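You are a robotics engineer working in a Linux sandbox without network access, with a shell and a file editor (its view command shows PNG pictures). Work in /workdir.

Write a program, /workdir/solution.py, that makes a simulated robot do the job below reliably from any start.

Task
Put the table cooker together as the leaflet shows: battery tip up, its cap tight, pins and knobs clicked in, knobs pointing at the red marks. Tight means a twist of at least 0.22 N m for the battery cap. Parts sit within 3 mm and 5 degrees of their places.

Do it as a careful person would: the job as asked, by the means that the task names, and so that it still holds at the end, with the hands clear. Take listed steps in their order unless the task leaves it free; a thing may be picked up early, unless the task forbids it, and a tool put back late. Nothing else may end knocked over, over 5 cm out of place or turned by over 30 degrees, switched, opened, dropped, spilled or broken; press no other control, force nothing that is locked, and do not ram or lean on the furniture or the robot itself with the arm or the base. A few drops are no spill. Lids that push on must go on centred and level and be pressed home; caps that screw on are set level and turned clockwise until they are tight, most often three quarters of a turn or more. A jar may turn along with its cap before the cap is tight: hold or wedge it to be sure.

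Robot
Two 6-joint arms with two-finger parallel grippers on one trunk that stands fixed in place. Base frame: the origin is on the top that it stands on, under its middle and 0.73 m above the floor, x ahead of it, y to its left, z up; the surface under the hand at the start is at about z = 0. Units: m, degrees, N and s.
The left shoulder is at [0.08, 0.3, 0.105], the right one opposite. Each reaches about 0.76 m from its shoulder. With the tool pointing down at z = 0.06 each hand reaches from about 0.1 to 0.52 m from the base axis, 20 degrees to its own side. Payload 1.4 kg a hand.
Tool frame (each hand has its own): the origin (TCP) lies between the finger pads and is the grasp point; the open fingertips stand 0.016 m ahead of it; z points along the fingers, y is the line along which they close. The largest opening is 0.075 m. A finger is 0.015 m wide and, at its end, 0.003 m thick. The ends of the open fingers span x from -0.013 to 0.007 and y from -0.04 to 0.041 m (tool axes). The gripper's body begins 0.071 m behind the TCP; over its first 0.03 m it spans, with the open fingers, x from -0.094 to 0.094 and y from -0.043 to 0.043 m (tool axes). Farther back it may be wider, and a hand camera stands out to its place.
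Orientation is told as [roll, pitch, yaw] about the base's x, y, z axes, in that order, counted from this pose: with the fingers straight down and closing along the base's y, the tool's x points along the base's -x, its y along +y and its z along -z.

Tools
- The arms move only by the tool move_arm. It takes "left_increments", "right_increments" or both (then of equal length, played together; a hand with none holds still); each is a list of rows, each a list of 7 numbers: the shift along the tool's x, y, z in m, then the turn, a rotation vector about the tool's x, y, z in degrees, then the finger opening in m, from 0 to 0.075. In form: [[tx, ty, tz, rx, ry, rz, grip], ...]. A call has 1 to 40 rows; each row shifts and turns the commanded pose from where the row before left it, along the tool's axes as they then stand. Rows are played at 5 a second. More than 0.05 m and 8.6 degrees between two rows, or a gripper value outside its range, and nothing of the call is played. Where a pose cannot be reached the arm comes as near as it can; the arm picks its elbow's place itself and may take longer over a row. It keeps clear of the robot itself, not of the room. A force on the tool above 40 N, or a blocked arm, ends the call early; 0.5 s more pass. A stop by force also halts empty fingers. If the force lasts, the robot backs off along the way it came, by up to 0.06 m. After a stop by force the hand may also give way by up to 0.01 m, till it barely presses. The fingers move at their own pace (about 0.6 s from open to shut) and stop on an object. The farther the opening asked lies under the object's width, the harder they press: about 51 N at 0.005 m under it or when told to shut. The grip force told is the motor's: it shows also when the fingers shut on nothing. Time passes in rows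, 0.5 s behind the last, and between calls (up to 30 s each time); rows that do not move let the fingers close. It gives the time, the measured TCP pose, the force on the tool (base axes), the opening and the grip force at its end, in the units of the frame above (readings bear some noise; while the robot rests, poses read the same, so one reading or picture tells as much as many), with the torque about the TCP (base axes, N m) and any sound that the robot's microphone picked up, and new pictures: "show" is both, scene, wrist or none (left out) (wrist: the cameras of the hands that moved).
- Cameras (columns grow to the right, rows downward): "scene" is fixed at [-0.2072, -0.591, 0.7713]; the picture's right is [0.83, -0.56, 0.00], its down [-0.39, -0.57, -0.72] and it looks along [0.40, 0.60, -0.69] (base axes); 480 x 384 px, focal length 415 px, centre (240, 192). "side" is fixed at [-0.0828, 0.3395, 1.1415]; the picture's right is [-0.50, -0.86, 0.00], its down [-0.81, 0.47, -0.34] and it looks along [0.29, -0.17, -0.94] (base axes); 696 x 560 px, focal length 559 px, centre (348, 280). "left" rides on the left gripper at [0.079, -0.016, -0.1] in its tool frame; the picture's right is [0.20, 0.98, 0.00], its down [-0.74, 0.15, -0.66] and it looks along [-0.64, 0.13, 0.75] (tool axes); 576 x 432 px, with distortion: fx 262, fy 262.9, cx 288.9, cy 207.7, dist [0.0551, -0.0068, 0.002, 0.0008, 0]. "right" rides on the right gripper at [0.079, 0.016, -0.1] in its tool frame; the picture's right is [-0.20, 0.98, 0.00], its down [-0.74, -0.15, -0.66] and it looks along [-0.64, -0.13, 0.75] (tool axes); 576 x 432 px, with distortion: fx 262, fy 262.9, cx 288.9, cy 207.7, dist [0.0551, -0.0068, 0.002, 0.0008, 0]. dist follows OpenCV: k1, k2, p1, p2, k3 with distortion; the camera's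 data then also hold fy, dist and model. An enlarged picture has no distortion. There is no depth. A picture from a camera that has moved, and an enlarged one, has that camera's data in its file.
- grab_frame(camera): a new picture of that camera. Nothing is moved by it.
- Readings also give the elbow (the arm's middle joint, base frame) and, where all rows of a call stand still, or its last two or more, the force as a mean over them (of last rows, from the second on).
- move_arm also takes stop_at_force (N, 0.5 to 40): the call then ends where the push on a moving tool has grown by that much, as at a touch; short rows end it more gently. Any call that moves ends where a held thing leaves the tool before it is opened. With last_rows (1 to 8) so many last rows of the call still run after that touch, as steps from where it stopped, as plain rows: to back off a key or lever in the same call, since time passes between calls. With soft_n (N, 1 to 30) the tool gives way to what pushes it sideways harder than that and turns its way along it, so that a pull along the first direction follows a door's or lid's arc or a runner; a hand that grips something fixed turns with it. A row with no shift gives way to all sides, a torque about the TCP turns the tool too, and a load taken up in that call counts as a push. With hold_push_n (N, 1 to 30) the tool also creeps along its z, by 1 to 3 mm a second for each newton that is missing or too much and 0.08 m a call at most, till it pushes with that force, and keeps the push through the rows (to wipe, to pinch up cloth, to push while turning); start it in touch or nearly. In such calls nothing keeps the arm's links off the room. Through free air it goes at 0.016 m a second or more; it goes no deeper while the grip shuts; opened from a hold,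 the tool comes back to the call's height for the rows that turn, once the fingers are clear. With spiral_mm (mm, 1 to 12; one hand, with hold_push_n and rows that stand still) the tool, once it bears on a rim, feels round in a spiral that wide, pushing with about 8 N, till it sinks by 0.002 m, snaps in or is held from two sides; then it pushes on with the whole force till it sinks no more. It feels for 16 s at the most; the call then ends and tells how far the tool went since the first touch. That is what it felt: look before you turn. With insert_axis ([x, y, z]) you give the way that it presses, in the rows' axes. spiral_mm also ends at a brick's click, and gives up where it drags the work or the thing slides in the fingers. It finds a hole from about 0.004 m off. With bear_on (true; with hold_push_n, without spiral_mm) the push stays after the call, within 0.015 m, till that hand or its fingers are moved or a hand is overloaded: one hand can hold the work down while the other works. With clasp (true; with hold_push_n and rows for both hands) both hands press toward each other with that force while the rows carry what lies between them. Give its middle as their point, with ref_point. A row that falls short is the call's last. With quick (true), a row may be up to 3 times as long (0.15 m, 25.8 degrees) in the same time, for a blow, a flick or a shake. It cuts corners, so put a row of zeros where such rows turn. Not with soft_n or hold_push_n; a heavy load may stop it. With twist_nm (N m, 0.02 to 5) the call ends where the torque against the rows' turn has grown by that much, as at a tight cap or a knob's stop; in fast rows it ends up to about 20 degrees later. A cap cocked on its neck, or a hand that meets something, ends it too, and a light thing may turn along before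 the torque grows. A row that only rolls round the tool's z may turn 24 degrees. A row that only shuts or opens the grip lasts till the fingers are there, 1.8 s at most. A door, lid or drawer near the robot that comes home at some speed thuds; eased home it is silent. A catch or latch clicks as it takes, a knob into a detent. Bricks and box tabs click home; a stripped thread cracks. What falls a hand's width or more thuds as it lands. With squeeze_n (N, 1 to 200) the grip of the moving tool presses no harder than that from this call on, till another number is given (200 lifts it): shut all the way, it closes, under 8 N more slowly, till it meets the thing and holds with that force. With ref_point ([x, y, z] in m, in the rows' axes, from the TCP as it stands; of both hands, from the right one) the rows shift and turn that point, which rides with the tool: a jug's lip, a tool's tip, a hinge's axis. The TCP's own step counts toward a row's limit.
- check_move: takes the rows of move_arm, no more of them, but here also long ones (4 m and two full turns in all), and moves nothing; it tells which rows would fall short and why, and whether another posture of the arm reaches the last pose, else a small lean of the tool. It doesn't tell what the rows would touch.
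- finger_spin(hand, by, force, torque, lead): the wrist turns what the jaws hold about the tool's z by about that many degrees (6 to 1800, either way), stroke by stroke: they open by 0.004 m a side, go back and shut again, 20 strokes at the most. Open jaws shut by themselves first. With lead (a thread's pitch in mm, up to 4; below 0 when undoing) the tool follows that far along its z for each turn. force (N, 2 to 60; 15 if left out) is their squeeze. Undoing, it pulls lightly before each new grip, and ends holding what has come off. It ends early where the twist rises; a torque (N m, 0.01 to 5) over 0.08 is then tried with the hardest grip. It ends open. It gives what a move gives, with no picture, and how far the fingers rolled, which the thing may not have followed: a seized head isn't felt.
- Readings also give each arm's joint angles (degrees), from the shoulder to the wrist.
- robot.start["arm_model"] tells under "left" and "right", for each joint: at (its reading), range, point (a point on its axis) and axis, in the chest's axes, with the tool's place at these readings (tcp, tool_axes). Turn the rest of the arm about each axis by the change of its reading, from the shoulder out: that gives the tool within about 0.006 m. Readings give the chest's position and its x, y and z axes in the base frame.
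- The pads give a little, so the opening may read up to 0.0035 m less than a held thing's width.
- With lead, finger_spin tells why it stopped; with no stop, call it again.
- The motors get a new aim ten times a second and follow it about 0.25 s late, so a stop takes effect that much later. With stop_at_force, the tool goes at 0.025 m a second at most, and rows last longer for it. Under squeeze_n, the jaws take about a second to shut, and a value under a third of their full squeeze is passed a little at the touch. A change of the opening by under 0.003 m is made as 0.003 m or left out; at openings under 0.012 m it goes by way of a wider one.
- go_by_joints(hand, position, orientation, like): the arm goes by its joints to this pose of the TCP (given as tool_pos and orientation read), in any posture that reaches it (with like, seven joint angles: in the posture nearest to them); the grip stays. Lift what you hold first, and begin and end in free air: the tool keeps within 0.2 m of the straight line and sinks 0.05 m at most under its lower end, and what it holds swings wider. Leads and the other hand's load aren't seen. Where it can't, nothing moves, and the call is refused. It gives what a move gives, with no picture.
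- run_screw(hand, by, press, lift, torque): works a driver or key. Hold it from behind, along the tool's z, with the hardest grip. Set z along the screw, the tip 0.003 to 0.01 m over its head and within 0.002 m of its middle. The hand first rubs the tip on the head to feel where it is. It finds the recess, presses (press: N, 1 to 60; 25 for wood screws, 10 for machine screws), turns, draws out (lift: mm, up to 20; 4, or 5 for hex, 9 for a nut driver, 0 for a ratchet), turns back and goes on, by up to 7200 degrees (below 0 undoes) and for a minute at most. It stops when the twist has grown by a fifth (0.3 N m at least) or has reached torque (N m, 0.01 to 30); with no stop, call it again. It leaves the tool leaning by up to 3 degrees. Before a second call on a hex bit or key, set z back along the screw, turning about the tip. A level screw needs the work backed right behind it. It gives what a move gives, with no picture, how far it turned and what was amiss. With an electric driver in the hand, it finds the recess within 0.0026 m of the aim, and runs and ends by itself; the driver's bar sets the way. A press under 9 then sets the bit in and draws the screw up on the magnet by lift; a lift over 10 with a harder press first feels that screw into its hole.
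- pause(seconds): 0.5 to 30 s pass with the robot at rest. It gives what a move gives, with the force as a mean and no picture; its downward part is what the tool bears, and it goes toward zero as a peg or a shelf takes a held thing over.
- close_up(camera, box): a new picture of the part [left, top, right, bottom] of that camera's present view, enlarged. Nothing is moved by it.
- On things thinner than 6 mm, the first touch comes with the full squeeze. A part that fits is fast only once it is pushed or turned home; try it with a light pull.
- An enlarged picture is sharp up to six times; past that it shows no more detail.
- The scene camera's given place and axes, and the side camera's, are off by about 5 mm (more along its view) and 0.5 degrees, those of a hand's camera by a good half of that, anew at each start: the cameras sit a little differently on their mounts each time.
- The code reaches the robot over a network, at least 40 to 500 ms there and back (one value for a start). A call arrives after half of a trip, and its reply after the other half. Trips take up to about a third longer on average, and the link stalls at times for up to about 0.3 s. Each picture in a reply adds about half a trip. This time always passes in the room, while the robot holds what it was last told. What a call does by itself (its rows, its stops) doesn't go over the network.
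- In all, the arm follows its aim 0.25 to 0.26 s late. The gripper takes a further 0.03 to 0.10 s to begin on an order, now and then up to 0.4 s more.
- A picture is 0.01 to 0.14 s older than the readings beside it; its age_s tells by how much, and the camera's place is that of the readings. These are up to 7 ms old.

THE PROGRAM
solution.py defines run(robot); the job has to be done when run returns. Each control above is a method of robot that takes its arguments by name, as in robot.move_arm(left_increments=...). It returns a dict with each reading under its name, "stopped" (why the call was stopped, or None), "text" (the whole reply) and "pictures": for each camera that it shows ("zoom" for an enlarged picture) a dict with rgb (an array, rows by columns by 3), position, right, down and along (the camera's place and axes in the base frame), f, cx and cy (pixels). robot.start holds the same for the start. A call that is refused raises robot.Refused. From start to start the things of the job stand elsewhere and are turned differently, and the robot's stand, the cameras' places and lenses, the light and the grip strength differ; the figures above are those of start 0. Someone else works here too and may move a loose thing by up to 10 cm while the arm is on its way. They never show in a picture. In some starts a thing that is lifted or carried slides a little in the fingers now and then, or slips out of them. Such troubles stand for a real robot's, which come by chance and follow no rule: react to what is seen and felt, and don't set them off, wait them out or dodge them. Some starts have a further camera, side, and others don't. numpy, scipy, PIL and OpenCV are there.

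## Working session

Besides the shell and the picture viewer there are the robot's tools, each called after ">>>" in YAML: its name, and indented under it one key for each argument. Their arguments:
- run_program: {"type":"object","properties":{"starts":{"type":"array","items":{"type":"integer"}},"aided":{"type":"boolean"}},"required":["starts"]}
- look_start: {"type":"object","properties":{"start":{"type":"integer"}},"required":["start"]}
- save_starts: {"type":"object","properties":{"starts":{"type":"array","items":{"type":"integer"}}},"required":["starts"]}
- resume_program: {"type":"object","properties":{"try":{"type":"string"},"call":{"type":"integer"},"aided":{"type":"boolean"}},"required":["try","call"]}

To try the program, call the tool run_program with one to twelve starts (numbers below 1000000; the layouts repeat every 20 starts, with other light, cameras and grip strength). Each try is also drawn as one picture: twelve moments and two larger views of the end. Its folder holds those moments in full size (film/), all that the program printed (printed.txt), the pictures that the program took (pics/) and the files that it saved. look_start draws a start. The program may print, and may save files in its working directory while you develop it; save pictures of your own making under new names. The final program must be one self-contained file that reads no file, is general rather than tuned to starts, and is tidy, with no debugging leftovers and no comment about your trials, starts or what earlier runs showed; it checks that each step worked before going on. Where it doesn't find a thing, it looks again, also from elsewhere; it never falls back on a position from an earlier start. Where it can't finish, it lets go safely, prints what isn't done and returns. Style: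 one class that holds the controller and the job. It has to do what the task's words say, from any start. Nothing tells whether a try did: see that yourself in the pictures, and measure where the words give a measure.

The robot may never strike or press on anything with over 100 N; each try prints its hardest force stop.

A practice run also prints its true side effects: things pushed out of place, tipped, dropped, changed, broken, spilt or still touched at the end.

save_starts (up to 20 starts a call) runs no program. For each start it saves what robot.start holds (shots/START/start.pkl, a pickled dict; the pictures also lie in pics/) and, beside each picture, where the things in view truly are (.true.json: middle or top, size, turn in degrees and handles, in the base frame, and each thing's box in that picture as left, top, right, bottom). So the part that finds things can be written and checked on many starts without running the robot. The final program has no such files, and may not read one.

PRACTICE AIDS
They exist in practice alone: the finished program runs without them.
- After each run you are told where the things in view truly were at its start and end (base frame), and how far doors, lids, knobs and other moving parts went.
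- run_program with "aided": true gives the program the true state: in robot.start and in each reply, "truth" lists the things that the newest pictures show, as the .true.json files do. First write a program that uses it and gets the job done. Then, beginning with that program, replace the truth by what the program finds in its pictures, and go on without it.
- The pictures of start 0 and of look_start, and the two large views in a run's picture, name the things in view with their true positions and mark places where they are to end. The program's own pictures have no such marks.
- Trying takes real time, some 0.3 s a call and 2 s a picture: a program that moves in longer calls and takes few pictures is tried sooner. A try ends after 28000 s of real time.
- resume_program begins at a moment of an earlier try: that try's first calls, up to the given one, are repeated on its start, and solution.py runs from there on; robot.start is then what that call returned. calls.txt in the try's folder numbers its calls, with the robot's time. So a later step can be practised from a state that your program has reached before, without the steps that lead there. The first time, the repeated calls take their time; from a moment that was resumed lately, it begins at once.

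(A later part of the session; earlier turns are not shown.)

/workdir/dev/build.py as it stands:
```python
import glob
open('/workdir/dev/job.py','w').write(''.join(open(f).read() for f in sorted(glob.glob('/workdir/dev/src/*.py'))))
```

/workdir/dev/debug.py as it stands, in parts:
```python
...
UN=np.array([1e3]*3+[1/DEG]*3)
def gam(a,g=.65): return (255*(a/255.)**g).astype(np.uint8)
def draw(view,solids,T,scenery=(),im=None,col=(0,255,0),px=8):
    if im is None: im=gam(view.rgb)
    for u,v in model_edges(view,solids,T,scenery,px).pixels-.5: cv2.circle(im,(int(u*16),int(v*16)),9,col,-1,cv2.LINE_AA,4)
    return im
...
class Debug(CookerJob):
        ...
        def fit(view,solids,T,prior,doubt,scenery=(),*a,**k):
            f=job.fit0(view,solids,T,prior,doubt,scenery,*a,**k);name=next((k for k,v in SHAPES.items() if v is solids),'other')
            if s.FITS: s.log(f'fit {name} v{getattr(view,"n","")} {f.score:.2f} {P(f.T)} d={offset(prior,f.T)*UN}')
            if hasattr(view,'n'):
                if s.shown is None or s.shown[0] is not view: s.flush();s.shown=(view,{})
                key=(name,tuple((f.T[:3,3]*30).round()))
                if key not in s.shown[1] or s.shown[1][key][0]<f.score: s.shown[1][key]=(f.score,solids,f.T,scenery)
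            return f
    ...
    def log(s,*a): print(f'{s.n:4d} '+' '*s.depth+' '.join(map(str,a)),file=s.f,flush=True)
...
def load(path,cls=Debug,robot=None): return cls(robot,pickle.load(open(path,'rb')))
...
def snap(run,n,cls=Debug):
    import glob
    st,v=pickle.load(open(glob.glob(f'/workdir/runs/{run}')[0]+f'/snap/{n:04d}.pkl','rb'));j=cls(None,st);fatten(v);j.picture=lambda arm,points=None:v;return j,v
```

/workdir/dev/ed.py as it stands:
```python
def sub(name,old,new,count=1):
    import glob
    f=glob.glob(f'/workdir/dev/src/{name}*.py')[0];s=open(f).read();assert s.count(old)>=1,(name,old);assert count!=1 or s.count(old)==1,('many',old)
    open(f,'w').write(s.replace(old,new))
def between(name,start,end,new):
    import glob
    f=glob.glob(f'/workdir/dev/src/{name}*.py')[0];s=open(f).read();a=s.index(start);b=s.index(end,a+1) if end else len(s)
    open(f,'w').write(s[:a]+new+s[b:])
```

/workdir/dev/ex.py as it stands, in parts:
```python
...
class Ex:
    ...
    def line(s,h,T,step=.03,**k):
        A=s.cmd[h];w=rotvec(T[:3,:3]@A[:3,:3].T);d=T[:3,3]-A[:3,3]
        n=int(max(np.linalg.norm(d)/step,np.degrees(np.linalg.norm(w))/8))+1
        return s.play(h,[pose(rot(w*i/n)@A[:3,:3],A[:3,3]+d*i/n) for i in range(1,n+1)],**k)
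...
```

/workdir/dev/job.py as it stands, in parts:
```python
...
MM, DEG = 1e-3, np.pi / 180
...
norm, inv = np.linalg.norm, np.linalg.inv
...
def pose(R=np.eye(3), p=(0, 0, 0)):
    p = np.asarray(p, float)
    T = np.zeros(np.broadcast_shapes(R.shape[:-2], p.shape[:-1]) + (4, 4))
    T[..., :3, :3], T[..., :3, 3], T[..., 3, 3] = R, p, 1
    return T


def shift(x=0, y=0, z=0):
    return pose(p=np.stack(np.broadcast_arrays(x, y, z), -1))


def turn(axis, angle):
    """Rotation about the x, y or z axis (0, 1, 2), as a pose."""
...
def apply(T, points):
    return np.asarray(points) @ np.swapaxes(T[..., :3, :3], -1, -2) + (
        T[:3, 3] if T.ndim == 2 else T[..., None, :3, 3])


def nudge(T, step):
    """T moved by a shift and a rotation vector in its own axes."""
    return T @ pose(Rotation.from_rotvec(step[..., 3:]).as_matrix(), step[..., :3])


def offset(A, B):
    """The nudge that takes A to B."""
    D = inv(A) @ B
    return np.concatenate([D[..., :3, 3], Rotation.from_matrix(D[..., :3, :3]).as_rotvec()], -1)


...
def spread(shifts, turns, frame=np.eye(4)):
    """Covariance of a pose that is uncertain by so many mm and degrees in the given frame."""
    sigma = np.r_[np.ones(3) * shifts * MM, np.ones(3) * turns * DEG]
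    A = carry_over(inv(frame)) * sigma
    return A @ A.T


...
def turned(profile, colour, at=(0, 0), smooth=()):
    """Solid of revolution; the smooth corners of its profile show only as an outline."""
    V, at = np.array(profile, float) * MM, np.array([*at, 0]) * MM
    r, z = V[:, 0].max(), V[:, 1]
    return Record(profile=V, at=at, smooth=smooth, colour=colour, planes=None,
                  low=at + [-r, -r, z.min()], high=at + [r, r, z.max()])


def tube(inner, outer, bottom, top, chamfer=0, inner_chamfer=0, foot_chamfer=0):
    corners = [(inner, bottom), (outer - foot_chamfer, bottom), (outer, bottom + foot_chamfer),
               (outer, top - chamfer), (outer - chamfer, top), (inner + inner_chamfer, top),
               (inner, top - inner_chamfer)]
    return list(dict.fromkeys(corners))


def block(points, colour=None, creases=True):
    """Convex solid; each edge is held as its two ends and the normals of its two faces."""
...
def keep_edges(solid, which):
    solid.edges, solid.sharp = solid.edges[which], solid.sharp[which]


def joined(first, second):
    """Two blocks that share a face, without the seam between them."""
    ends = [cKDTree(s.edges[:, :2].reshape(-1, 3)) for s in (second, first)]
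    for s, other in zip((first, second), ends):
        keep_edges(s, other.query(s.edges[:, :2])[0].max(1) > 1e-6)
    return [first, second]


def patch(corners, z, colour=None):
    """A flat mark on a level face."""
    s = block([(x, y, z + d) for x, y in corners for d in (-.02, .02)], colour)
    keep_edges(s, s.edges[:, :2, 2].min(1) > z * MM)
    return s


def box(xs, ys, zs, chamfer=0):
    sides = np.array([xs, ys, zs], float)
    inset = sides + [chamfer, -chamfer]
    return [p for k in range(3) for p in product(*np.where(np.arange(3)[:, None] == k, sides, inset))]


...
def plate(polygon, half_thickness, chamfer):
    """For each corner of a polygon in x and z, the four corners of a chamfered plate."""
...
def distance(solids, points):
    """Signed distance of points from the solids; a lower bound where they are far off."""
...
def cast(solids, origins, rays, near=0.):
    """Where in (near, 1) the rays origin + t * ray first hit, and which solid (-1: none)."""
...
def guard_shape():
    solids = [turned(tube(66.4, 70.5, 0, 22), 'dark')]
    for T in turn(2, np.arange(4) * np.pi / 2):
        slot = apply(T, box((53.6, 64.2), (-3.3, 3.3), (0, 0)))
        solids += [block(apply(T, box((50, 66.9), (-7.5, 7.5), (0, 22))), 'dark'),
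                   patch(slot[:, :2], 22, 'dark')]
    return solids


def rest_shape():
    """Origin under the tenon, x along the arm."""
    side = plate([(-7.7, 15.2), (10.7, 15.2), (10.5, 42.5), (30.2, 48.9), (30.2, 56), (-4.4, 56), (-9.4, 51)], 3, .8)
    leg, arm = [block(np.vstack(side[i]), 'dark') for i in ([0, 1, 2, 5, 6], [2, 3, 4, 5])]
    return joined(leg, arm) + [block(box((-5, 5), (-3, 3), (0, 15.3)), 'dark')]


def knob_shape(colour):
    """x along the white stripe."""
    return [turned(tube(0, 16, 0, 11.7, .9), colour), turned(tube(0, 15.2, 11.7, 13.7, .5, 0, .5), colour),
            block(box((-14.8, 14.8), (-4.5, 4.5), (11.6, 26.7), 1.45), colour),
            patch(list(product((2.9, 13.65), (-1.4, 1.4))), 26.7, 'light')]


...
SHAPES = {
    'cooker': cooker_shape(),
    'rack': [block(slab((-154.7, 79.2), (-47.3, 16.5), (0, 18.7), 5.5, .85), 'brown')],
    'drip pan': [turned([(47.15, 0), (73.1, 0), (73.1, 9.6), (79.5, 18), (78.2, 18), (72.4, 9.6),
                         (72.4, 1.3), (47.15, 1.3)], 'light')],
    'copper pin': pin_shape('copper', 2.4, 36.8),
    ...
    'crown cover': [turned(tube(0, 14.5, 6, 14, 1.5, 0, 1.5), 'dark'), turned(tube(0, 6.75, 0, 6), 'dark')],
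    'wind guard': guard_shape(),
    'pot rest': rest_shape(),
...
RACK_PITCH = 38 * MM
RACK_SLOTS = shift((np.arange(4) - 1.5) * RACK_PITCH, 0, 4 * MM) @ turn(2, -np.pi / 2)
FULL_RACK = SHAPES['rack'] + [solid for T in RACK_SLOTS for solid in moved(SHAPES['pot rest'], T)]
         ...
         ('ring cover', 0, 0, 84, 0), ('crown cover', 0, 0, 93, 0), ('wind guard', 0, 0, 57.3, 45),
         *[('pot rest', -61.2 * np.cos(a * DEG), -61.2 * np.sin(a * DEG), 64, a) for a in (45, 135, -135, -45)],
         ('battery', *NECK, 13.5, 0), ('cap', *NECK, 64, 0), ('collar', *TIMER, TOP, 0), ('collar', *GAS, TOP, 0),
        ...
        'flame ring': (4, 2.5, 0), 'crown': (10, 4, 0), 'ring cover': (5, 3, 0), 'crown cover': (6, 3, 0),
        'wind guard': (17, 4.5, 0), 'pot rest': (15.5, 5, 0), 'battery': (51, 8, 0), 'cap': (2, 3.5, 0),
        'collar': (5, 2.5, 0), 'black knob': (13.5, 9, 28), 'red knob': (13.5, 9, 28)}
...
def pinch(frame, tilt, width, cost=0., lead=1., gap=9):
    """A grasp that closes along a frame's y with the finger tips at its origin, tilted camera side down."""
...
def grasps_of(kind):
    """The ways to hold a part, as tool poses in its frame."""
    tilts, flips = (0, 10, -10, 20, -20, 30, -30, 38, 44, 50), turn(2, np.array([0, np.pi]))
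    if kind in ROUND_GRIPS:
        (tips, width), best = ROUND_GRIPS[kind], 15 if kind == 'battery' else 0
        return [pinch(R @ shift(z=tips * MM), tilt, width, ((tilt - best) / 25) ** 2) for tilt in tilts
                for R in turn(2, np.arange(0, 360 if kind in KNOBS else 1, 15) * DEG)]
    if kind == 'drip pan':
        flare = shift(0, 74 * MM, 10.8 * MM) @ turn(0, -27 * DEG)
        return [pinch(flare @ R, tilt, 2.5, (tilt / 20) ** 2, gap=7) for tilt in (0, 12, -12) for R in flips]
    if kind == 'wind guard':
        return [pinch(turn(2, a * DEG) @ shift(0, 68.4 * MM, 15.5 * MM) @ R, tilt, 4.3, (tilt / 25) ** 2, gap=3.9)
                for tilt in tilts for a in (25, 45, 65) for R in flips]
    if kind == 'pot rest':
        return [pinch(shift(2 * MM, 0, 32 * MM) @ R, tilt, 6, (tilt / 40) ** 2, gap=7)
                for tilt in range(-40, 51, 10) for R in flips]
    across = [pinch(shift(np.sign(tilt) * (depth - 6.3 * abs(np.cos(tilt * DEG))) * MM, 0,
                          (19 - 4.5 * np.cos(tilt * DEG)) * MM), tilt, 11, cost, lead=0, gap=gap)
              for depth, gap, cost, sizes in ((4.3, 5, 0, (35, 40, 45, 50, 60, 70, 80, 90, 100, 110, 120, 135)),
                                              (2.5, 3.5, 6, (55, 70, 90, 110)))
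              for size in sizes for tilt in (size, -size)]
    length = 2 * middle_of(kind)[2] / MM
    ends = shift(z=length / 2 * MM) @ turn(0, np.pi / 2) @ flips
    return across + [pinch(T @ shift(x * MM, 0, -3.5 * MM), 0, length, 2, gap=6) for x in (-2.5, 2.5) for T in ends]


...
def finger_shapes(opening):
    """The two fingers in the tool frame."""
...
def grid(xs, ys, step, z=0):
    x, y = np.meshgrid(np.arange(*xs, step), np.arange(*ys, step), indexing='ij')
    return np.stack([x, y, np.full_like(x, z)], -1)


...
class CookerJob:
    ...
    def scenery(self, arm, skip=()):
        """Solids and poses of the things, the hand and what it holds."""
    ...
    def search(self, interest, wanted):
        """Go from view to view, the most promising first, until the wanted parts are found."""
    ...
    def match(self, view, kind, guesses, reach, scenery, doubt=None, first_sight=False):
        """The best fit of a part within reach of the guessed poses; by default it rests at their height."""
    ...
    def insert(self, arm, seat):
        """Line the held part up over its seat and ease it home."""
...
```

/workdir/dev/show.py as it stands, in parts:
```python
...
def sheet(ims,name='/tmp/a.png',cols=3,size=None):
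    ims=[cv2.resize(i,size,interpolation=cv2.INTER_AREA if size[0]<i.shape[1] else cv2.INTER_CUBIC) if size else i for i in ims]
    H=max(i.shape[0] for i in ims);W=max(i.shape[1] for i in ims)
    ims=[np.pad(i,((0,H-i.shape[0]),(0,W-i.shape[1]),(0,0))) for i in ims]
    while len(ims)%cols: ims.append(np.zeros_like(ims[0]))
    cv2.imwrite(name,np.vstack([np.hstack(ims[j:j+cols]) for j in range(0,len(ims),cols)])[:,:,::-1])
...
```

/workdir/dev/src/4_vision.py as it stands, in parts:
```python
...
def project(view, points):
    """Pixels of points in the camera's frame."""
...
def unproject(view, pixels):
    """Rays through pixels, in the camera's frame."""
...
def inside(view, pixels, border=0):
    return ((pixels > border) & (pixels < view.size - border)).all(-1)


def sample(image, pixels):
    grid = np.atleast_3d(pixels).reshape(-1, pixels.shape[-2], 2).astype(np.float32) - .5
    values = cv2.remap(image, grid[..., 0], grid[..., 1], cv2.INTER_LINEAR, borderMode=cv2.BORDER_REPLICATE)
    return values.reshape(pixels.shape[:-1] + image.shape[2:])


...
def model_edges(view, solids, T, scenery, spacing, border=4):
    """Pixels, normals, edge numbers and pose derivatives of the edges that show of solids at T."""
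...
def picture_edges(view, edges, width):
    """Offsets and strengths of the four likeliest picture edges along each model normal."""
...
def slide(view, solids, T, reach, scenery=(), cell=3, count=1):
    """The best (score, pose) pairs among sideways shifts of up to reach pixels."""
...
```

```bash
cd /workdir/dev; for d in ../runs/022*; do echo $d $(grep CHECKPOINT $d/log.txt) $(grep -c SHOWN $d/log.txt); done; python - <<'EOF'
import sys,os,glob;sys.path.insert(0,'/workdir/dev');os.chdir('/tmp')
from debug import *
from show import sheet
I=[]
for f in sorted(glob.glob('/workdir/runs/022*/rest_views.pkl')):
    for v,T,tool,op in pickle.load(open(f,'rb'))[:1]: I.append(gam(v.rgb))
sheet(I[:6],'/tmp/a.png',3,(576,432))
EOF
```

```text
../runs/022_start100 163 CHECKPOINT survey real 321 cpu 52 clock 305.8 rss 363 at 09:29:40 3
../runs/022_start101 134 CHECKPOINT survey real 296 cpu 58 clock 260.1 rss 384 at 09:28:49 3
../runs/022_start102 139 CHECKPOINT survey real 274 cpu 50 clock 252.0 rss 364 at 09:28:56 3
../runs/022_start103 164 CHECKPOINT survey real 346 cpu 50 clock 319.3 rss 365 at 09:28:12 3
../runs/022_start104 190 CHECKPOINT survey real 400 cpu 60 clock 374.6 rss 364 at 09:28:57 0
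../runs/022_start105 167 CHECKPOINT survey real 317 cpu 53 clock 312.5 rss 368 at 09:29:09 3
../runs/022_start106 183 CHECKPOINT survey real 349 cpu 60 clock 333.7 rss 380 at 09:29:41 0
../runs/022_start107 125 CHECKPOINT survey real 296 cpu 40 clock 256.6 rss 357 at 09:27:21 3
../runs/022_start108 159 CHECKPOINT survey real 380 cpu 55 clock 366.4 rss 349 at 09:28:47 3
../runs/022_start109 152 CHECKPOINT survey real 308 cpu 51 clock 305.4 rss 375 at 09:28:53 3
```

View /tmp/a.png

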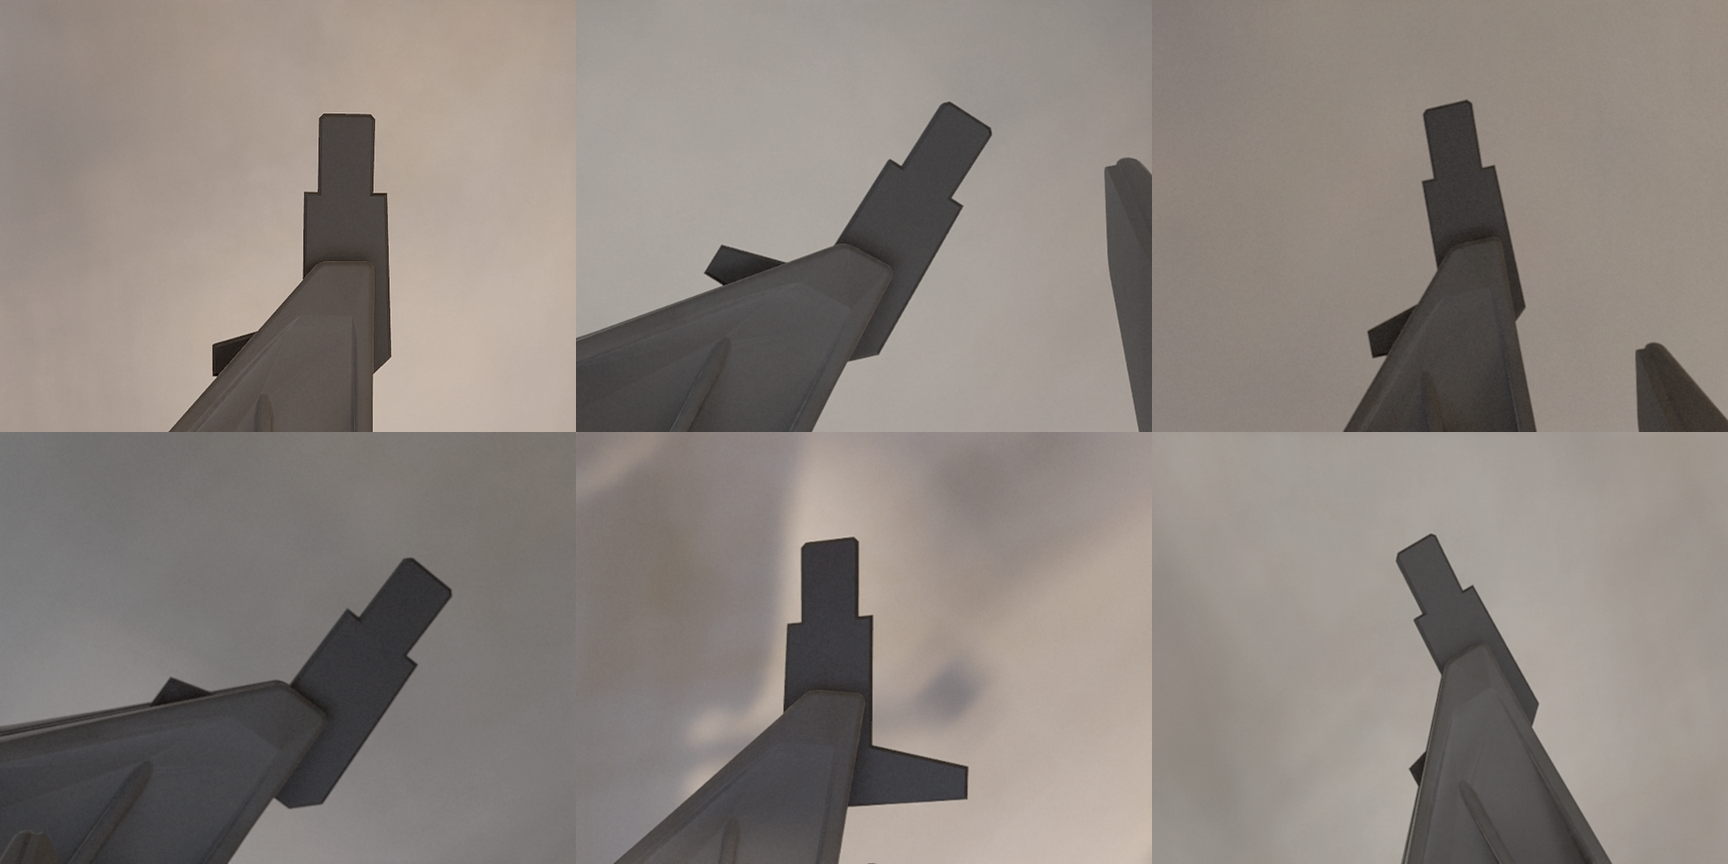

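```bash
cd /workdir/dev
cat > rest_fit.py <<'EOF'
import sys,os,glob;sys.path.insert(0,'/workdir/dev');os.chdir('/tmp')
from debug import *
from show import sheet
names='w c sh back front_top under under_tip tip top corner back_top ch'.split()
p=np.array([6,1,17.5,9.2,9.2,42.5,48.9,29,56,5,10.9,.8])
def shape(p):
    w,c,sh,back,ft,under,ut,tip,top,corner,bt,ch=p
    side=plate([(-back,sh),(back,sh),(ft,under),(tip,ut),(tip,top),(corner-bt,top),(-bt,top-corner)],3,ch)
    leg,arm=[block(np.vstack(side[i]),'dark') for i in([0,1,2,5,6],[2,3,4,5])]
    ten=plate([(c-w,0),(w-c,0),(w,c),(w,sh+3),(-w,sh+3),(-w,c)],2.98,ch)
    return joined(leg,arm)+[block(np.vstack(ten),'dark')]
V=[]
for f in sorted(glob.glob('/workdir/runs/022*/rest_views.pkl')):
    for v,T,tool,op in pickle.load(open(f,'rb')):
        S=shape(p);h=finger_shapes(op)
        best=max((fit(v,S+[],U,U,spread(5,2),[(h,U@inv(T)@tool)],(9,6,4,2,1.3)) for _,U in slide(v,S,T,120,[(h,tool)],count=3)),key=lambda f:f.score)
        V.append([v,best.T,inv(T@shift(1.5*MM))@tool,h,best.score])
print(np.array([x[4] for x in V]).round(2))
def sil(v,S,T,sce):
    e=model_edges(v,S,T,sce,5)
    # only the outline against the background
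    eye=v.T[:3,3];ok=np.zeros(len(e.pixels),bool)
    for sg in(1,-1):
        ends=apply(v.T,2*unproject(v,e.pixels+sg*1.2*e.normals));far=apply(v.T,2*unproject(v,e.pixels+sg*12*e.normals))
        free=cast(S,apply(inv(T),eye),(ends-eye)@T[:3,:3])[1]<0
        for s,U in sce: free&=cast(s,apply(inv(U),eye),(far-eye)@U[:3,:3])[1]<0
        ok|=free
    for k in vars(e): setattr(e,k,getattr(e,k)[ok])
    return e
for it in range(7):
    S=shape(p);A=[];b=[];D=[shape(p+.05*d) for d in np.eye(len(p))]
    for i,(v,T,G,h,sc) in enumerate(V):
        e=sil(v,S,T,[(h,T@G)]);o,s=picture_edges(v,e,6 if it<3 else 2);o=o[:,0];w=s[:,0]/(1+(o/(4 if it<3 else 1))**2)
        # shape derivative: how far the surface moves at each point
        d0=distance(S,e.points);g=np.stack([(distance(S,e.points+1e-4*a)-distance(S,e.points-1e-4*a))/2e-4 for a in np.eye(3)],1)
        px=(e.J[:,:3]*g).sum(1)/np.maximum((g*g).sum(1),.2)
        out=e.points+.1*MM*g;d0=distance(S,out)
        Js=np.stack([-(distance(d,out)-d0)/.05*px for d in D],1)
        row=np.zeros((len(o),len(p)+6*len(V)));row[:,:len(p)]=Js;row[:,len(p)+6*i:len(p)+6*i+6]=e.J/UN
        A.append(row*w[:,None]**.5);b.append(o*w**.5)
    pri=np.r_[[.3]*8,1e3,.3,.3,30,np.tile([.3,.2,.3,3,.5,3],len(V))]
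    x=np.linalg.lstsq(np.vstack(A+[np.diag(pri)]),np.r_[np.concatenate(b),0*pri],rcond=None)[0];p=p+x[:len(p)]
    for i,v in enumerate(V): v[1]=nudge(v[1],x[len(p)+6*i:][:6]/UN)
    print(it,np.concatenate(b).std().round(2),dict(zip(names,p.round(2).tolist())))
S=shape(p);sheet([draw(v,S,T,[(h,T@G)]) for v,T,G,h,sc in V[::3][:6]],'/tmp/a.png',3,(576,432))
EOF
python rest_fit.py
```

```text
[0.71 0.69 0.74 0.72 0.72 0.67 0.65 0.67 0.63 0.69 0.62 0.66 0.65 0.55 0.67 0.66 0.64 0.63 0.7  0.71 0.62 0.73 0.74 0.74]
0 1.07 {'w': 5.91, 'c': 0.98, 'sh': 16.99, 'back': 8.88, 'front_top': 8.57, 'under': 42.74, 'under_tip': 49.28, 'tip': 28.71, 'top': 56.0, 'corner': 5.05, 'back_top': 11.28, 'ch': 0.71}
1 0.91 {'w': 6.04, 'c': 1.06, 'sh': 16.7, 'back': 9.07, 'front_top': 9.22, 'under': 42.82, 'under_tip': 49.28, 'tip': 29.14, 'top': 56.0, 'corner': 4.89, 'back_top': 11.01, 'ch': 0.72}
2 0.81 {'w': 6.03, 'c': 1.11, 'sh': 16.45, 'back': 9.02, 'front_top': 9.23, 'under': 42.81, 'under_tip': 49.35, 'tip': 29.28, 'top': 56.0, 'corner': 4.71, 'back_top': 10.91, 'ch': 0.71}
3 0.36 {'w': 5.99, 'c': 1.07, 'sh': 16.34, 'back': 9.0, 'front_top': 9.09, 'under': 42.97, 'under_tip': 49.33, 'tip': 29.2, 'top': 56.0, 'corner': 4.74, 'back_top': 10.9, 'ch': 0.67}
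4 0.34 {'w': 5.99, 'c': 1.04, 'sh': 16.22, 'back': 9.0, 'front_top': 9.06, 'under': 43.07, 'under_tip': 49.32, 'tip': 29.16, 'top': 56.0, 'corner': 4.77, 'back_top': 10.91, 'ch': 0.63}
5 0.31 {'w': 5.99, 'c': 1.02, 'sh': 16.15, 'back': 8.99, 'front_top': 9.02, 'under': 43.09, 'under_tip': 49.3, 'tip': 29.09, 'top': 56.0, 'corner': 4.81, 'back_top': 10.96, 'ch': 0.59}
6 0.29 {'w': 5.99, 'c': 1.02, 'sh': 16.11, 'back': 8.98, 'front_top': 8.96, 'under': 43.09, 'under_tip': 49.28, 'tip': 29.01, 'top': 56.0, 'corner': 4.88, 'back_top': 11.0, 'ch': 0.55}
```

View /tmp/a.png

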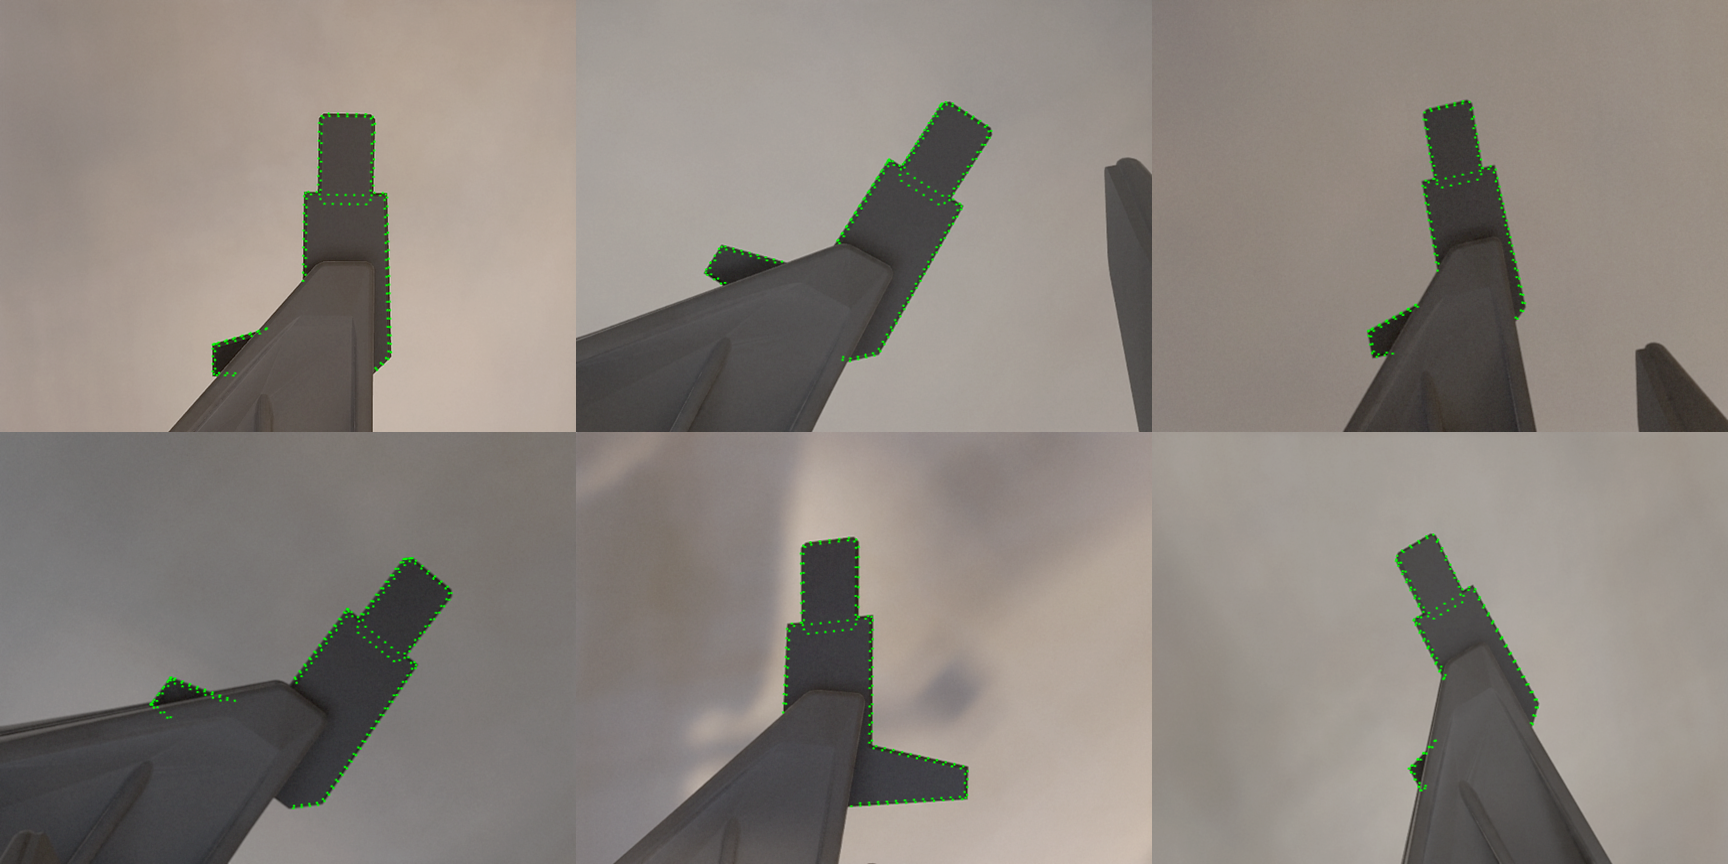

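```bash
cd /workdir/dev; cat > /tmp/slot.py <<'EOF'
import sys,os,glob,re;sys.path.insert(0,'/workdir/dev');os.chdir('/tmp')
from debug import *
from show import sheet
Debug.FITS=False
I=[]
for run,n in [('021_start79',656),('021_start79',652),('021_start76',642),('021_start76',611),('021_start88',712),('021_start81',626)]:
    f=min(glob.glob(f'/workdir/runs/{run}/snap/*.pkl'),key=lambda f:abs(int(f[-8:-4])-n));j,v=snap(run,int(f[-8:-4]))
    g=j.parts[8];arm=j.left;S=SHAPES['wind guard'];sc=j.scenery(arm,[g])[-2:]
    F=max((job.fit0(v,S,T,T,spread((5,5,2),(.5,.5,2)),sc,(7,5,3,2,1.3,1)) for _,T in slide(v,S,g.T,100,sc,count=3)),key=lambda f:f.score)
    print(run,v.n,F.score)
    for k in range(4):
        P_=grid((.044,.076),(-.012,.012),.0001,.022);px=project(v,apply(inv(v.T)@F.T@turn(2,k*np.pi/2),P_.reshape(-1,3))).reshape(P_.shape[:2]+(2,))
        if inside(v,px).all():
            im=gam(sample(v.rgb,px),.5).copy()
            for r in range(45,76,5): cv2.line(im,(0,(r-44)*10),(14,(r-44)*10),(255,0,0));cv2.putText(im,str(r),(16,(r-44)*10+4),0,.35,(255,0,0))
            for y in range(-10,11,5): cv2.line(im,((y+12)*10,0),((y+12)*10,8),(255,0,0))
            I.append(im)
sheet(I[:14],'/tmp/a.png',7,(240,320))
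EOF
python /tmp/slot.py
```

```text
021_start79 656 0.6204225855833966
021_start79 652 0.6480153815484425
021_start76 642 0.6690774404377571
021_start76 612 0.7437645956626645
021_start88 713 0.6644264288195364
021_start81 626 0.7660035597556568
```

View /tmp/a.png

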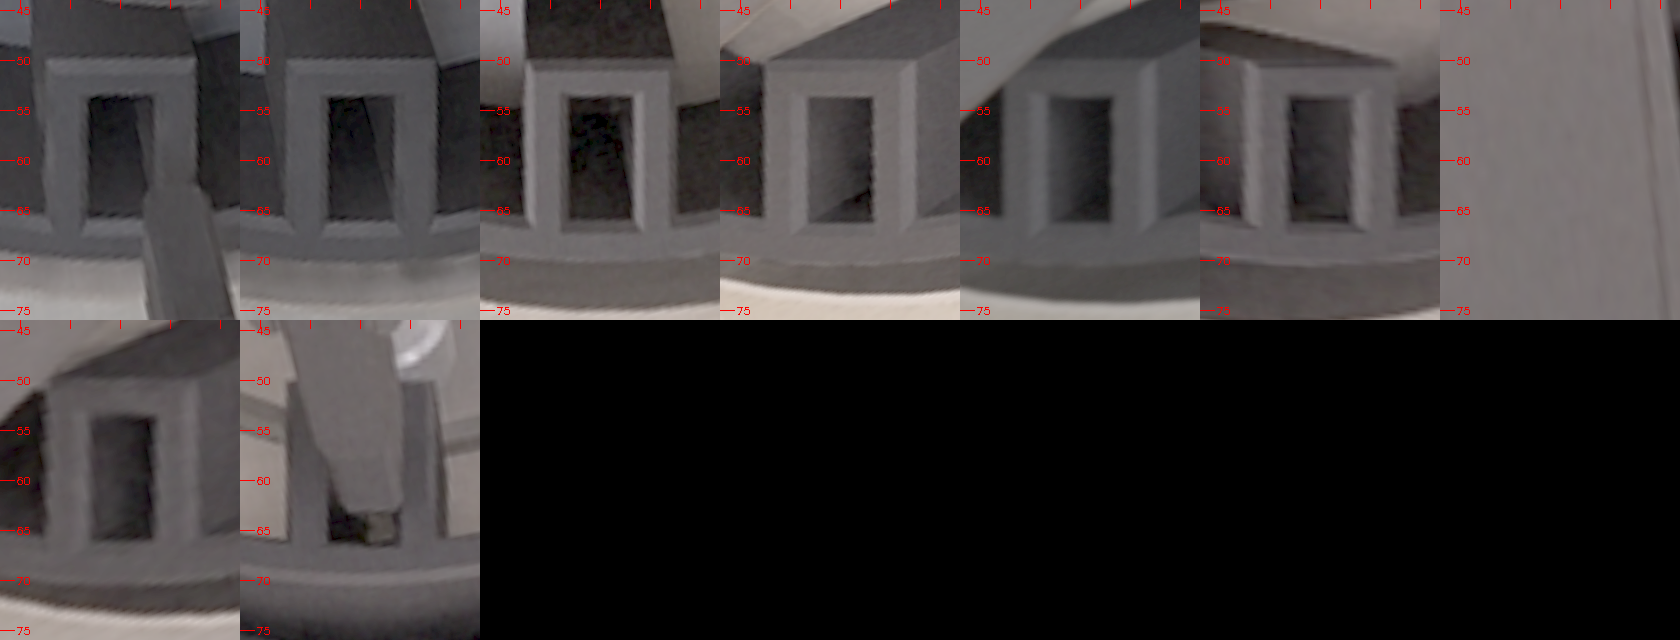

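```bash
cd /workdir/dev; cat > /tmp/guard.py <<'EOF'
import sys,os,glob,re;sys.path.insert(0,'/workdir/dev');os.chdir('/tmp')
from debug import *
from show import sheet
Debug.FITS=False
def gs(ri,ro,c,cb,w=7.5,x0=50):
    solids = [turned(tube(ri,ro, 0, 22,c,c), 'dark')]
    for T in turn(2, np.arange(4) * np.pi / 2):
        slot = apply(T, box((53.6, 66.2), (-3.35, 3.35), (0, 0)))
        B=box((x0,67.9),(-w,w),(0,22-cb))+(box((x0+cb,67.9),(cb-w,w-cb),(22,22)) if cb else [])
        solids += [block(apply(T,B), 'dark'),patch(slot[:, :2], 22, 'dark')]
    return solids
V=[]
for run in('021_start76','021_start79','021_start81','021_start88'):
    L=open(f'/workdir/runs/{run}/log.txt').read()
    for n in re.findall(r'(\d+) +match wind guard',L)[:2]+re.findall(r'(\d+) +< sight_seat \[\S+ \S+ 6[345]\.\d yaw -?(?:4|13)',L)[:6]:
        j,v=snap(run,int(n));g=j.parts[8];arm=v.arm;S=SHAPES['wind guard'];sc=j.scenery(arm,[g])
        sc=sc[-2:] if arm.part else sc[-1:]
        F=max((job.fit0(v,S,T,T,spread((5,5,2),(.5,.5,2)),sc,(7,5,3,2,1.3,1)) for _,T in slide(v,S,g.T,100,sc,count=3)),key=lambda f:f.score)
        if F.score>.55:V.append((v,F.T,sc))
print(len(V))
def ev(S):
    F=[job.fit0(v,S,T,T,spread((3,3,3),(.5,.5,2)),sc,(4,3,2,1.3,1,.8)) for v,T,sc in V]
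    return np.mean([f.score for f in F]).round(3),np.mean([offset(T,f.T)[2] for f,(v,T,sc) in zip(F,V)]).round(4)
print('old',ev(SHAPES['wind guard']))
for a in[(66.4,70.5,0,0),(66.4,70.5,1,1),(66,70.5,1,1),(66,71,1,1),(66.4,71,1,1),(66,70,1,1),(66.2,70.6,.8,.8),(66.2,70.6,1.2,1.2),(66,71,1.2,1.2)]: print(a,ev(gs(*a)))
EOF
python /tmp/guard.py
```

```text
25
old (np.float64(0.661), np.float64(-0.0))
(66.4, 70.5, 0, 0) (np.float64(0.663), np.float64(-0.0))
(66.4, 70.5, 1, 1) (np.float64(0.615), np.float64(0.0008))
(66, 70.5, 1, 1) (np.float64(0.606), np.float64(0.0013))
(66, 71, 1, 1) (np.float64(0.536), np.float64(0.0009))
(66.4, 71, 1, 1) (np.float64(0.596), np.float64(0.0007))
(66, 70, 1, 1) (np.float64(0.576), np.float64(0.0017))
(66.2, 70.6, 0.8, 0.8) (np.float64(0.634), np.float64(0.0008))
(66.2, 70.6, 1.2, 1.2) (np.float64(0.585), np.float64(0.0011))
(66, 71, 1.2, 1.2) (np.float64(0.517), np.float64(0.0013))
```

```bash
cd /workdir/dev; python - <<'EOF'
from ed import *
sub('3',"box((53.6, 64.2), (-3.3, 3.3), (0, 0))","box((53.6, 66.2), (-3.35, 3.35), (0, 0))")
between('3','def rest_shape','def knob_shape','''def rest_shape():
    """Origin under the tenon, x along the arm."""
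    side = plate([(-9, 16), (9, 16), (9, 43), (29, 49.2), (29, 56), (-6, 56), (-11, 51)], 3, .6)
    leg, arm = [block(np.vstack(side[i]), 'dark') for i in ([0, 1, 2, 5, 6], [2, 3, 4, 5])]
    tenon = block(np.vstack(plate([(-5, 0), (5, 0), (6, 1), (6, 16.6), (-6, 16.6), (-6, 1)], 3, .6)), 'dark')
    keep_edges(tenon, tenon.edges[:, :2, 2].min(1) < 2 * MM)
    return joined(leg, arm) + [tenon]


''')
sub('3',"RACK_PITCH, 0, 4 * MM)","RACK_PITCH, -1.5 * MM, 4 * MM)")
sub('3',"-61.2 * np.cos(a * DEG), -61.2 * np.sin(a * DEG)","-60 * np.cos(a * DEG), -60 * np.sin(a * DEG)")
sub('3',"'pot rest': (15.5, 5, 0)","'pot rest': (16, 5, 0)")
sub('3',"pinch(shift(2 * MM, 0, 32 * MM) @ R","pinch(shift(z=32 * MM) @ R")
EOF
python build.py; cat > /tmp/inh.py <<'EOF'
import sys,os,glob,re;sys.path.insert(0,'/workdir/dev');os.chdir('/tmp')
from debug import *
from show import sheet
Debug.FITS=False
I=[]
for d in sorted(glob.glob('/workdir/runs/02[12]*')):
    run=os.path.basename(d);L=open(d+'/log.txt').read().split('\n');want=False
    for a,l in enumerate(L):
        if 'PLAN pot rest' in l: want=True;tilt=re.search(r' t-?\d+',l)[0]
        if want and 'load change' in l:
            want=False;n=int(l.split()[0]);j,v=snap(run,n);arm=v.arm
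            if n>960: continue
            arm.hold=arm.anchor=A=arm.anchor@shift(1.5*MM);tool=j.tool(arm);hand=j.scenery(arm,[arm.part])[-1:];pads=shift(z=.012)
            doubt=(spread(.4,(3,6,1.5),inv(A)@pads)+spread((0,0,1.2),0,pose((tool@A)[:3,:3].T)))
            f=j.match(v,'pot rest',[tool@A],.008,hand,doubt)
            g=job.fit0(v,SHAPES['pot rest'],f.T,f.T,spread((3,1,3),(2,5,2),inv(A)@pads),hand,(3,2,1.5,1.3))
            print(run[-3:],n,tilt,'camside' if A[0,0]>0 else 'back',f'{f.score:.2f}',(offset(tool@A,f.T)*UN).round(1),f'{g.score:.2f}',(offset(tool@A,g.T)*UN).round(1));I.append(draw(v,SHAPES['pot rest'],f.T,hand))
sheet(I[:24:3],'/tmp/a.png',4,(432,324))
EOF
python /tmp/inh.py
```

```text
t76 570  t20 camside 0.74 [ 1.3 -0.1 -1.5  0.2 -1.4 -0.4] 0.75 [ 1.4 -0.1 -1.3  0.2 -1.3 -0.4]
t76 604  t0 back 0.65 [-0.5  0.2  0.2  0.2  0.9 -0.3] 0.65 [-0.5  0.2  0.2  0.2  0.9 -0.3]
t76 637  t10 camside 0.66 [ 1.6 -0.3 -2.   0.1 -1.3 -0.1] 0.67 [ 2.1 -0.2 -1.3  0.1 -1.2 -0.1]
t76 668  t20 camside 0.67 [-0.2 -0.1 -1.   0.   0.1 -0.7] 0.67 [-0.6 -0.2 -1.5  0.1 -0.  -0.8]
t76 702  t0 camside 0.63 [ 1.4 -0.1 -0.7  0.1 -0.7  0. ] 0.63 [ 1.5 -0.1 -0.5  0.  -0.8 -0. ]
t79 578  t0 back 0.62 [-2.5  0.6 -2.   0.1  2.7 -0. ] 0.68 [-2.8  0.5 -1.2  0.4  1.6  0.1]
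t79 614  t10 camside 0.63 [ 1.1 -0.  -1.4  0.5 -1.1 -0.5] 0.64 [ 1.3  0.  -1.2  0.5 -1.  -0.4]
t79 647  t20 camside 0.69 [ 1.3 -0.2 -1.9  0.3 -1.2 -0.7] 0.70 [ 1.8 -0.1 -1.4  0.3 -1.  -0.6]
t79 740  t10 camside 0.64 [ 1.1  0.2 -1.2  0.6 -1.4 -0.3] 0.64 [ 1.2  0.2 -1.2  0.6 -1.4 -0.3]
t81 617  t0 back 0.64 [ 0.3 -0.1  2.2  0.4  0.2 -0.1] 0.64 [-0.1 -0.1  3.   0.5  0.  -0.3]
t81 651  t10 camside 0.48 [-5.8 -1.6 -1.1 -3.5  9.7 -2.3] 0.52 [-8.9 -2.1 -7.  -3.4  8.8 -2.6]
t88 704  t0 back 0.60 [ 0.1  0.2  0.5  0.1 -0.1  0.1] 0.60 [-0.3  0.1  1.2  0.2 -0.1  0.1]
t88 749  t10 back 0.60 [-0.   0.3  0.2  0.3  0.1  0.1] 0.60 [0.1 0.3 0.1 0.3 0.1 0.1]
t88 782  t0 back 0.57 [-0.9  0.3 -0.5  0.1  1.2 -0.1] 0.58 [-0.8  0.4 -0.8  0.1  1.3 -0.1]
t88 831  t0 back 0.58 [-1.3  0.5 -0.4  0.3  1.8  0.2] 0.58 [-1.3  0.6 -0.4  0.3  1.8  0.2]
t88 863  t20 camside 0.60 [-0.1 -0.1 -0.3  0.1  0.1  0.1] 0.60 [-0.4 -0.1 -0.5  0.1  0.   0.1]
t88 898  t0 back 0.57 [-1.   0.5 -0.4  0.3  1.4  0.2] 0.59 [-1.1  0.5 -0.3  0.4  1.4  0.2]
t88 932  t10 back 0.61 [-1.4  0.3 -0.5  0.2  2.1  0.1] 0.62 [-1.3  0.3 -0.7  0.2  2.1  0.2]
100 177  t0 back 0.67 [-0.2  0.3  0.1  0.4  0.7 -0. ] 0.67 [ 0.3  0.4 -1.2  0.2  1.1 -0. ]
101 149  t0 back 0.60 [-0.2  0.1  0.8  0.2  0.6 -0.1] 0.60 [-0.3  0.1  0.9  0.3  0.7 -0.2]
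102 154  t0 back 0.64 [-0.   0.   0.9  0.   0.3 -0.5] 0.64 [-0.1  0.   1.   0.   0.3 -0.5]
103 178  t0 back 0.63 [-3.4  0.2 -1.3 -0.1  4.1 -0.1] 0.69 [-3.7  0.1 -0.2  0.2  1.8  0.2]
105 181  t-10 camside 0.58 [ 0.9 -0.1 -0.7 -0.1 -0.5 -0.1] 0.58 [ 1.  -0.1 -0.5 -0.1 -0.5 -0.1]
107 142  t0 back 0.63 [-1.8  0.  -0.7 -0.3  2.7  0.1] 0.62 [-1.9  0.  -0.7 -0.5  3.   0.2]
108 176  t0 back 0.60 [-2.6  0.2 -1.5 -0.5  2.7 -0.8] 0.63 [-2.8  0.1 -0.6 -0.1  0.9 -0.7]
109 170  t0 back 0.68 [0.3 0.3 0.9 0.5 0.1 0. ] 0.67 [-0.2  0.2  2.1  0.6 -0.2 -0.1]
```

View /tmp/a.png

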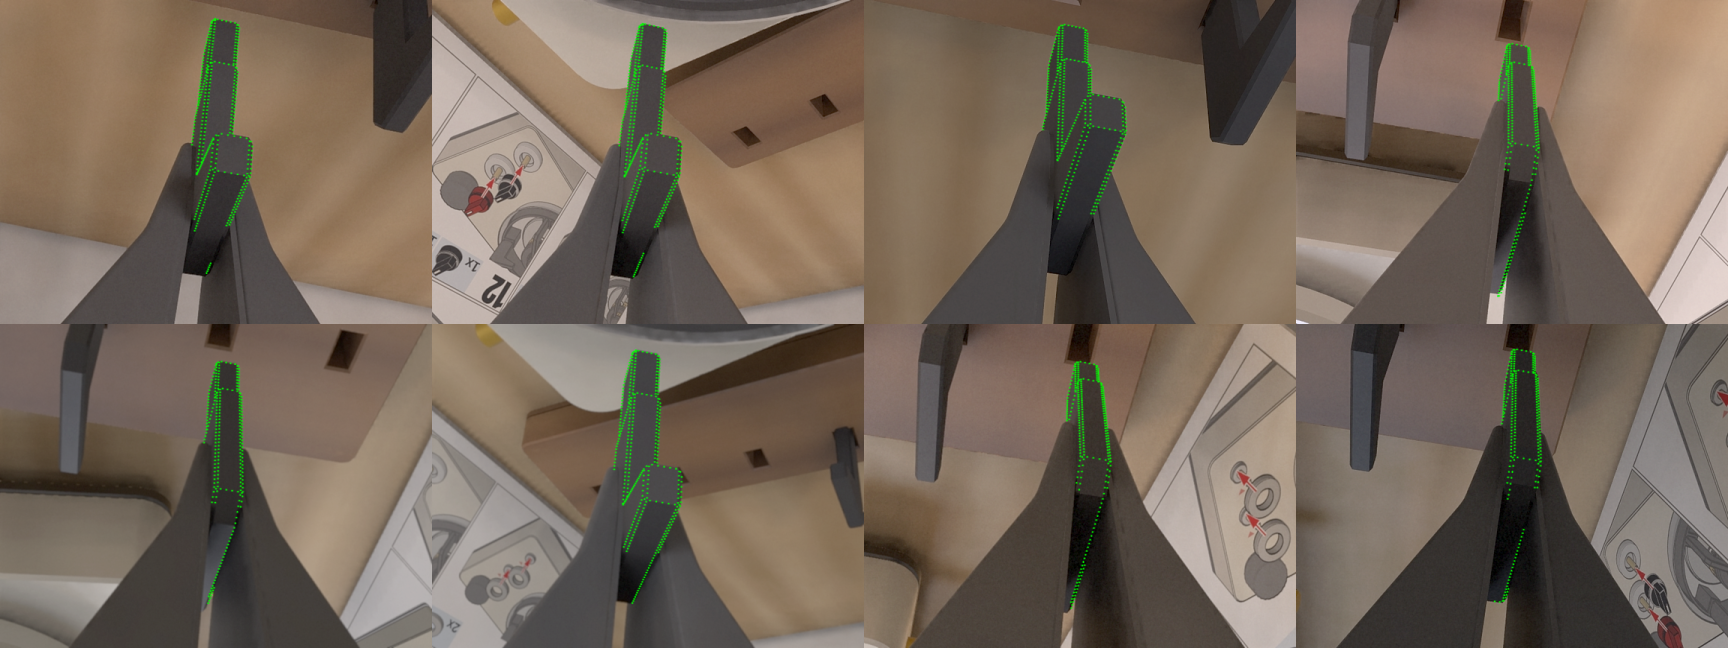

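```bash
cd /workdir/dev; cat > /tmp/inh2.py <<'EOF'
import sys,os,glob,re;sys.path.insert(0,'/workdir/dev');os.chdir('/tmp')
from debug import *
from show import sheet
Debug.FITS=False
I=[];S=SHAPES['pot rest'];TR={}
for d in sorted(glob.glob('/workdir/runs/022*')):
    if not os.path.exists(d+'/rest_views.pkl'): continue
    run=os.path.basename(d);H=[]
    for v,T,tool,op in pickle.load(open(d+'/rest_views.pkl','rb')):
        h=finger_shapes(op);T=T@shift(1.5*MM)
        f=max((fit(v,S,U,U,spread((5,1,5),(1,3,1)),[(h,U@inv(T)@tool)],(9,6,4,2,1.3)) for _,U in slide(v,S,T,120,[(h,tool)],count=3)),key=lambda f:f.score)
        G=f.T@inv(T)@tool;g=fit(v,h,G,G,spread((3,.1,3),(.1,2,.1)),[(S,f.T)],(9,6,4,2,1.3));H.append(inv(g.T)@f.T)
    I.append(draw(v,h,g.T,[(S,f.T)],draw(v,S,f.T,[(h,g.T)]),(255,0,255)))
    true=nudge(H[0],np.mean([offset(H[0],x) for x in H],0));TR[run]=true
    print(run[-3:],'scatter',(np.std([offset(H[0],x) for x in H],0)*UN).round(1)[[0,2,4]],end=' ')
    for k,n in enumerate(re.findall(r'(\d+) +load change',open(d+'/log.txt').read())):
        j,v=snap(run,int(n));arm=v.arm
        if k==0: A=arm.anchor@shift(1.5*MM);print('rack',(offset(true,A)*UN).round(1)[[0,2,4]],end=' ')
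        tool=j.tool(arm);hand=j.scenery(arm,[arm.part])[-1:];pads=shift(z=.012)
        doubt=(spread(.4,(3,6,1.5),inv(A)@pads)+spread((0,0,1.2),0,pose((tool@A)[:3,:3].T)))
        f=j.match(v,'pot rest',[tool@A],.008,hand,doubt);print(f'| {f.score:.2f}',(offset(tool@true,f.T)*UN).round(1)[[0,2,4]],end=' ')
    print()
sheet(I,'/tmp/a.png',4,(432,324));pickle.dump(TR,open('/tmp/true_holds.pkl','wb'))
EOF
python /tmp/inh2.py
```

```text
100 scatter [0.2 0.2 0.1] rack [-0.9 -1.4  0.2] | 0.67 [-1.1 -1.3  0.9] | 0.67 [-1.1 -1.2  0.9] 
101 scatter [0.1 0.3 0.1] rack [ 2.8  3.4 -3. ] | 0.60 [ 2.6  4.2 -2.4] | 0.67 [-1.7  0.1  0.7] 
102 scatter [0.2 0.1 0.1] rack [-1.3 -1.9 -0.1] | 0.64 [-1.3 -1.   0.2] | 0.62 [-1.4 -1.   0.7] 
103 scatter [0.2 0.4 0.2] rack [4.  3.6 0.8] | 0.63 [0.5 2.4 4.9] | 0.69 [-1.  -1.5  1.5] 
105 scatter [0.5 0.1 0.7] rack [ 0.4 -1.  -0.4] | 0.58 [ 1.3 -1.6 -0.9] | 0.68 [ 1.4 -1.6 -1. ] 
107 scatter [0.6 0.5 0.6] rack [ 1.2 -1.1 -0.2] | 0.63 [-0.7 -1.8  2.5] | 0.69 [-0.3 -1.9  1. ] 
108 scatter [0.  0.4 0.1] rack [ 1.7 -1.2  0.5] | 0.60 [-0.8 -2.7  3.2] | 0.68 [-0.7 -3.   1.7] 
109 scatter [0.2 0.1 0.2] rack [-1.7 -1.6  0.5] | 0.68 [-1.4 -0.7  0.6] | 0.65 [-1.3 -1.1  0.7] 
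```

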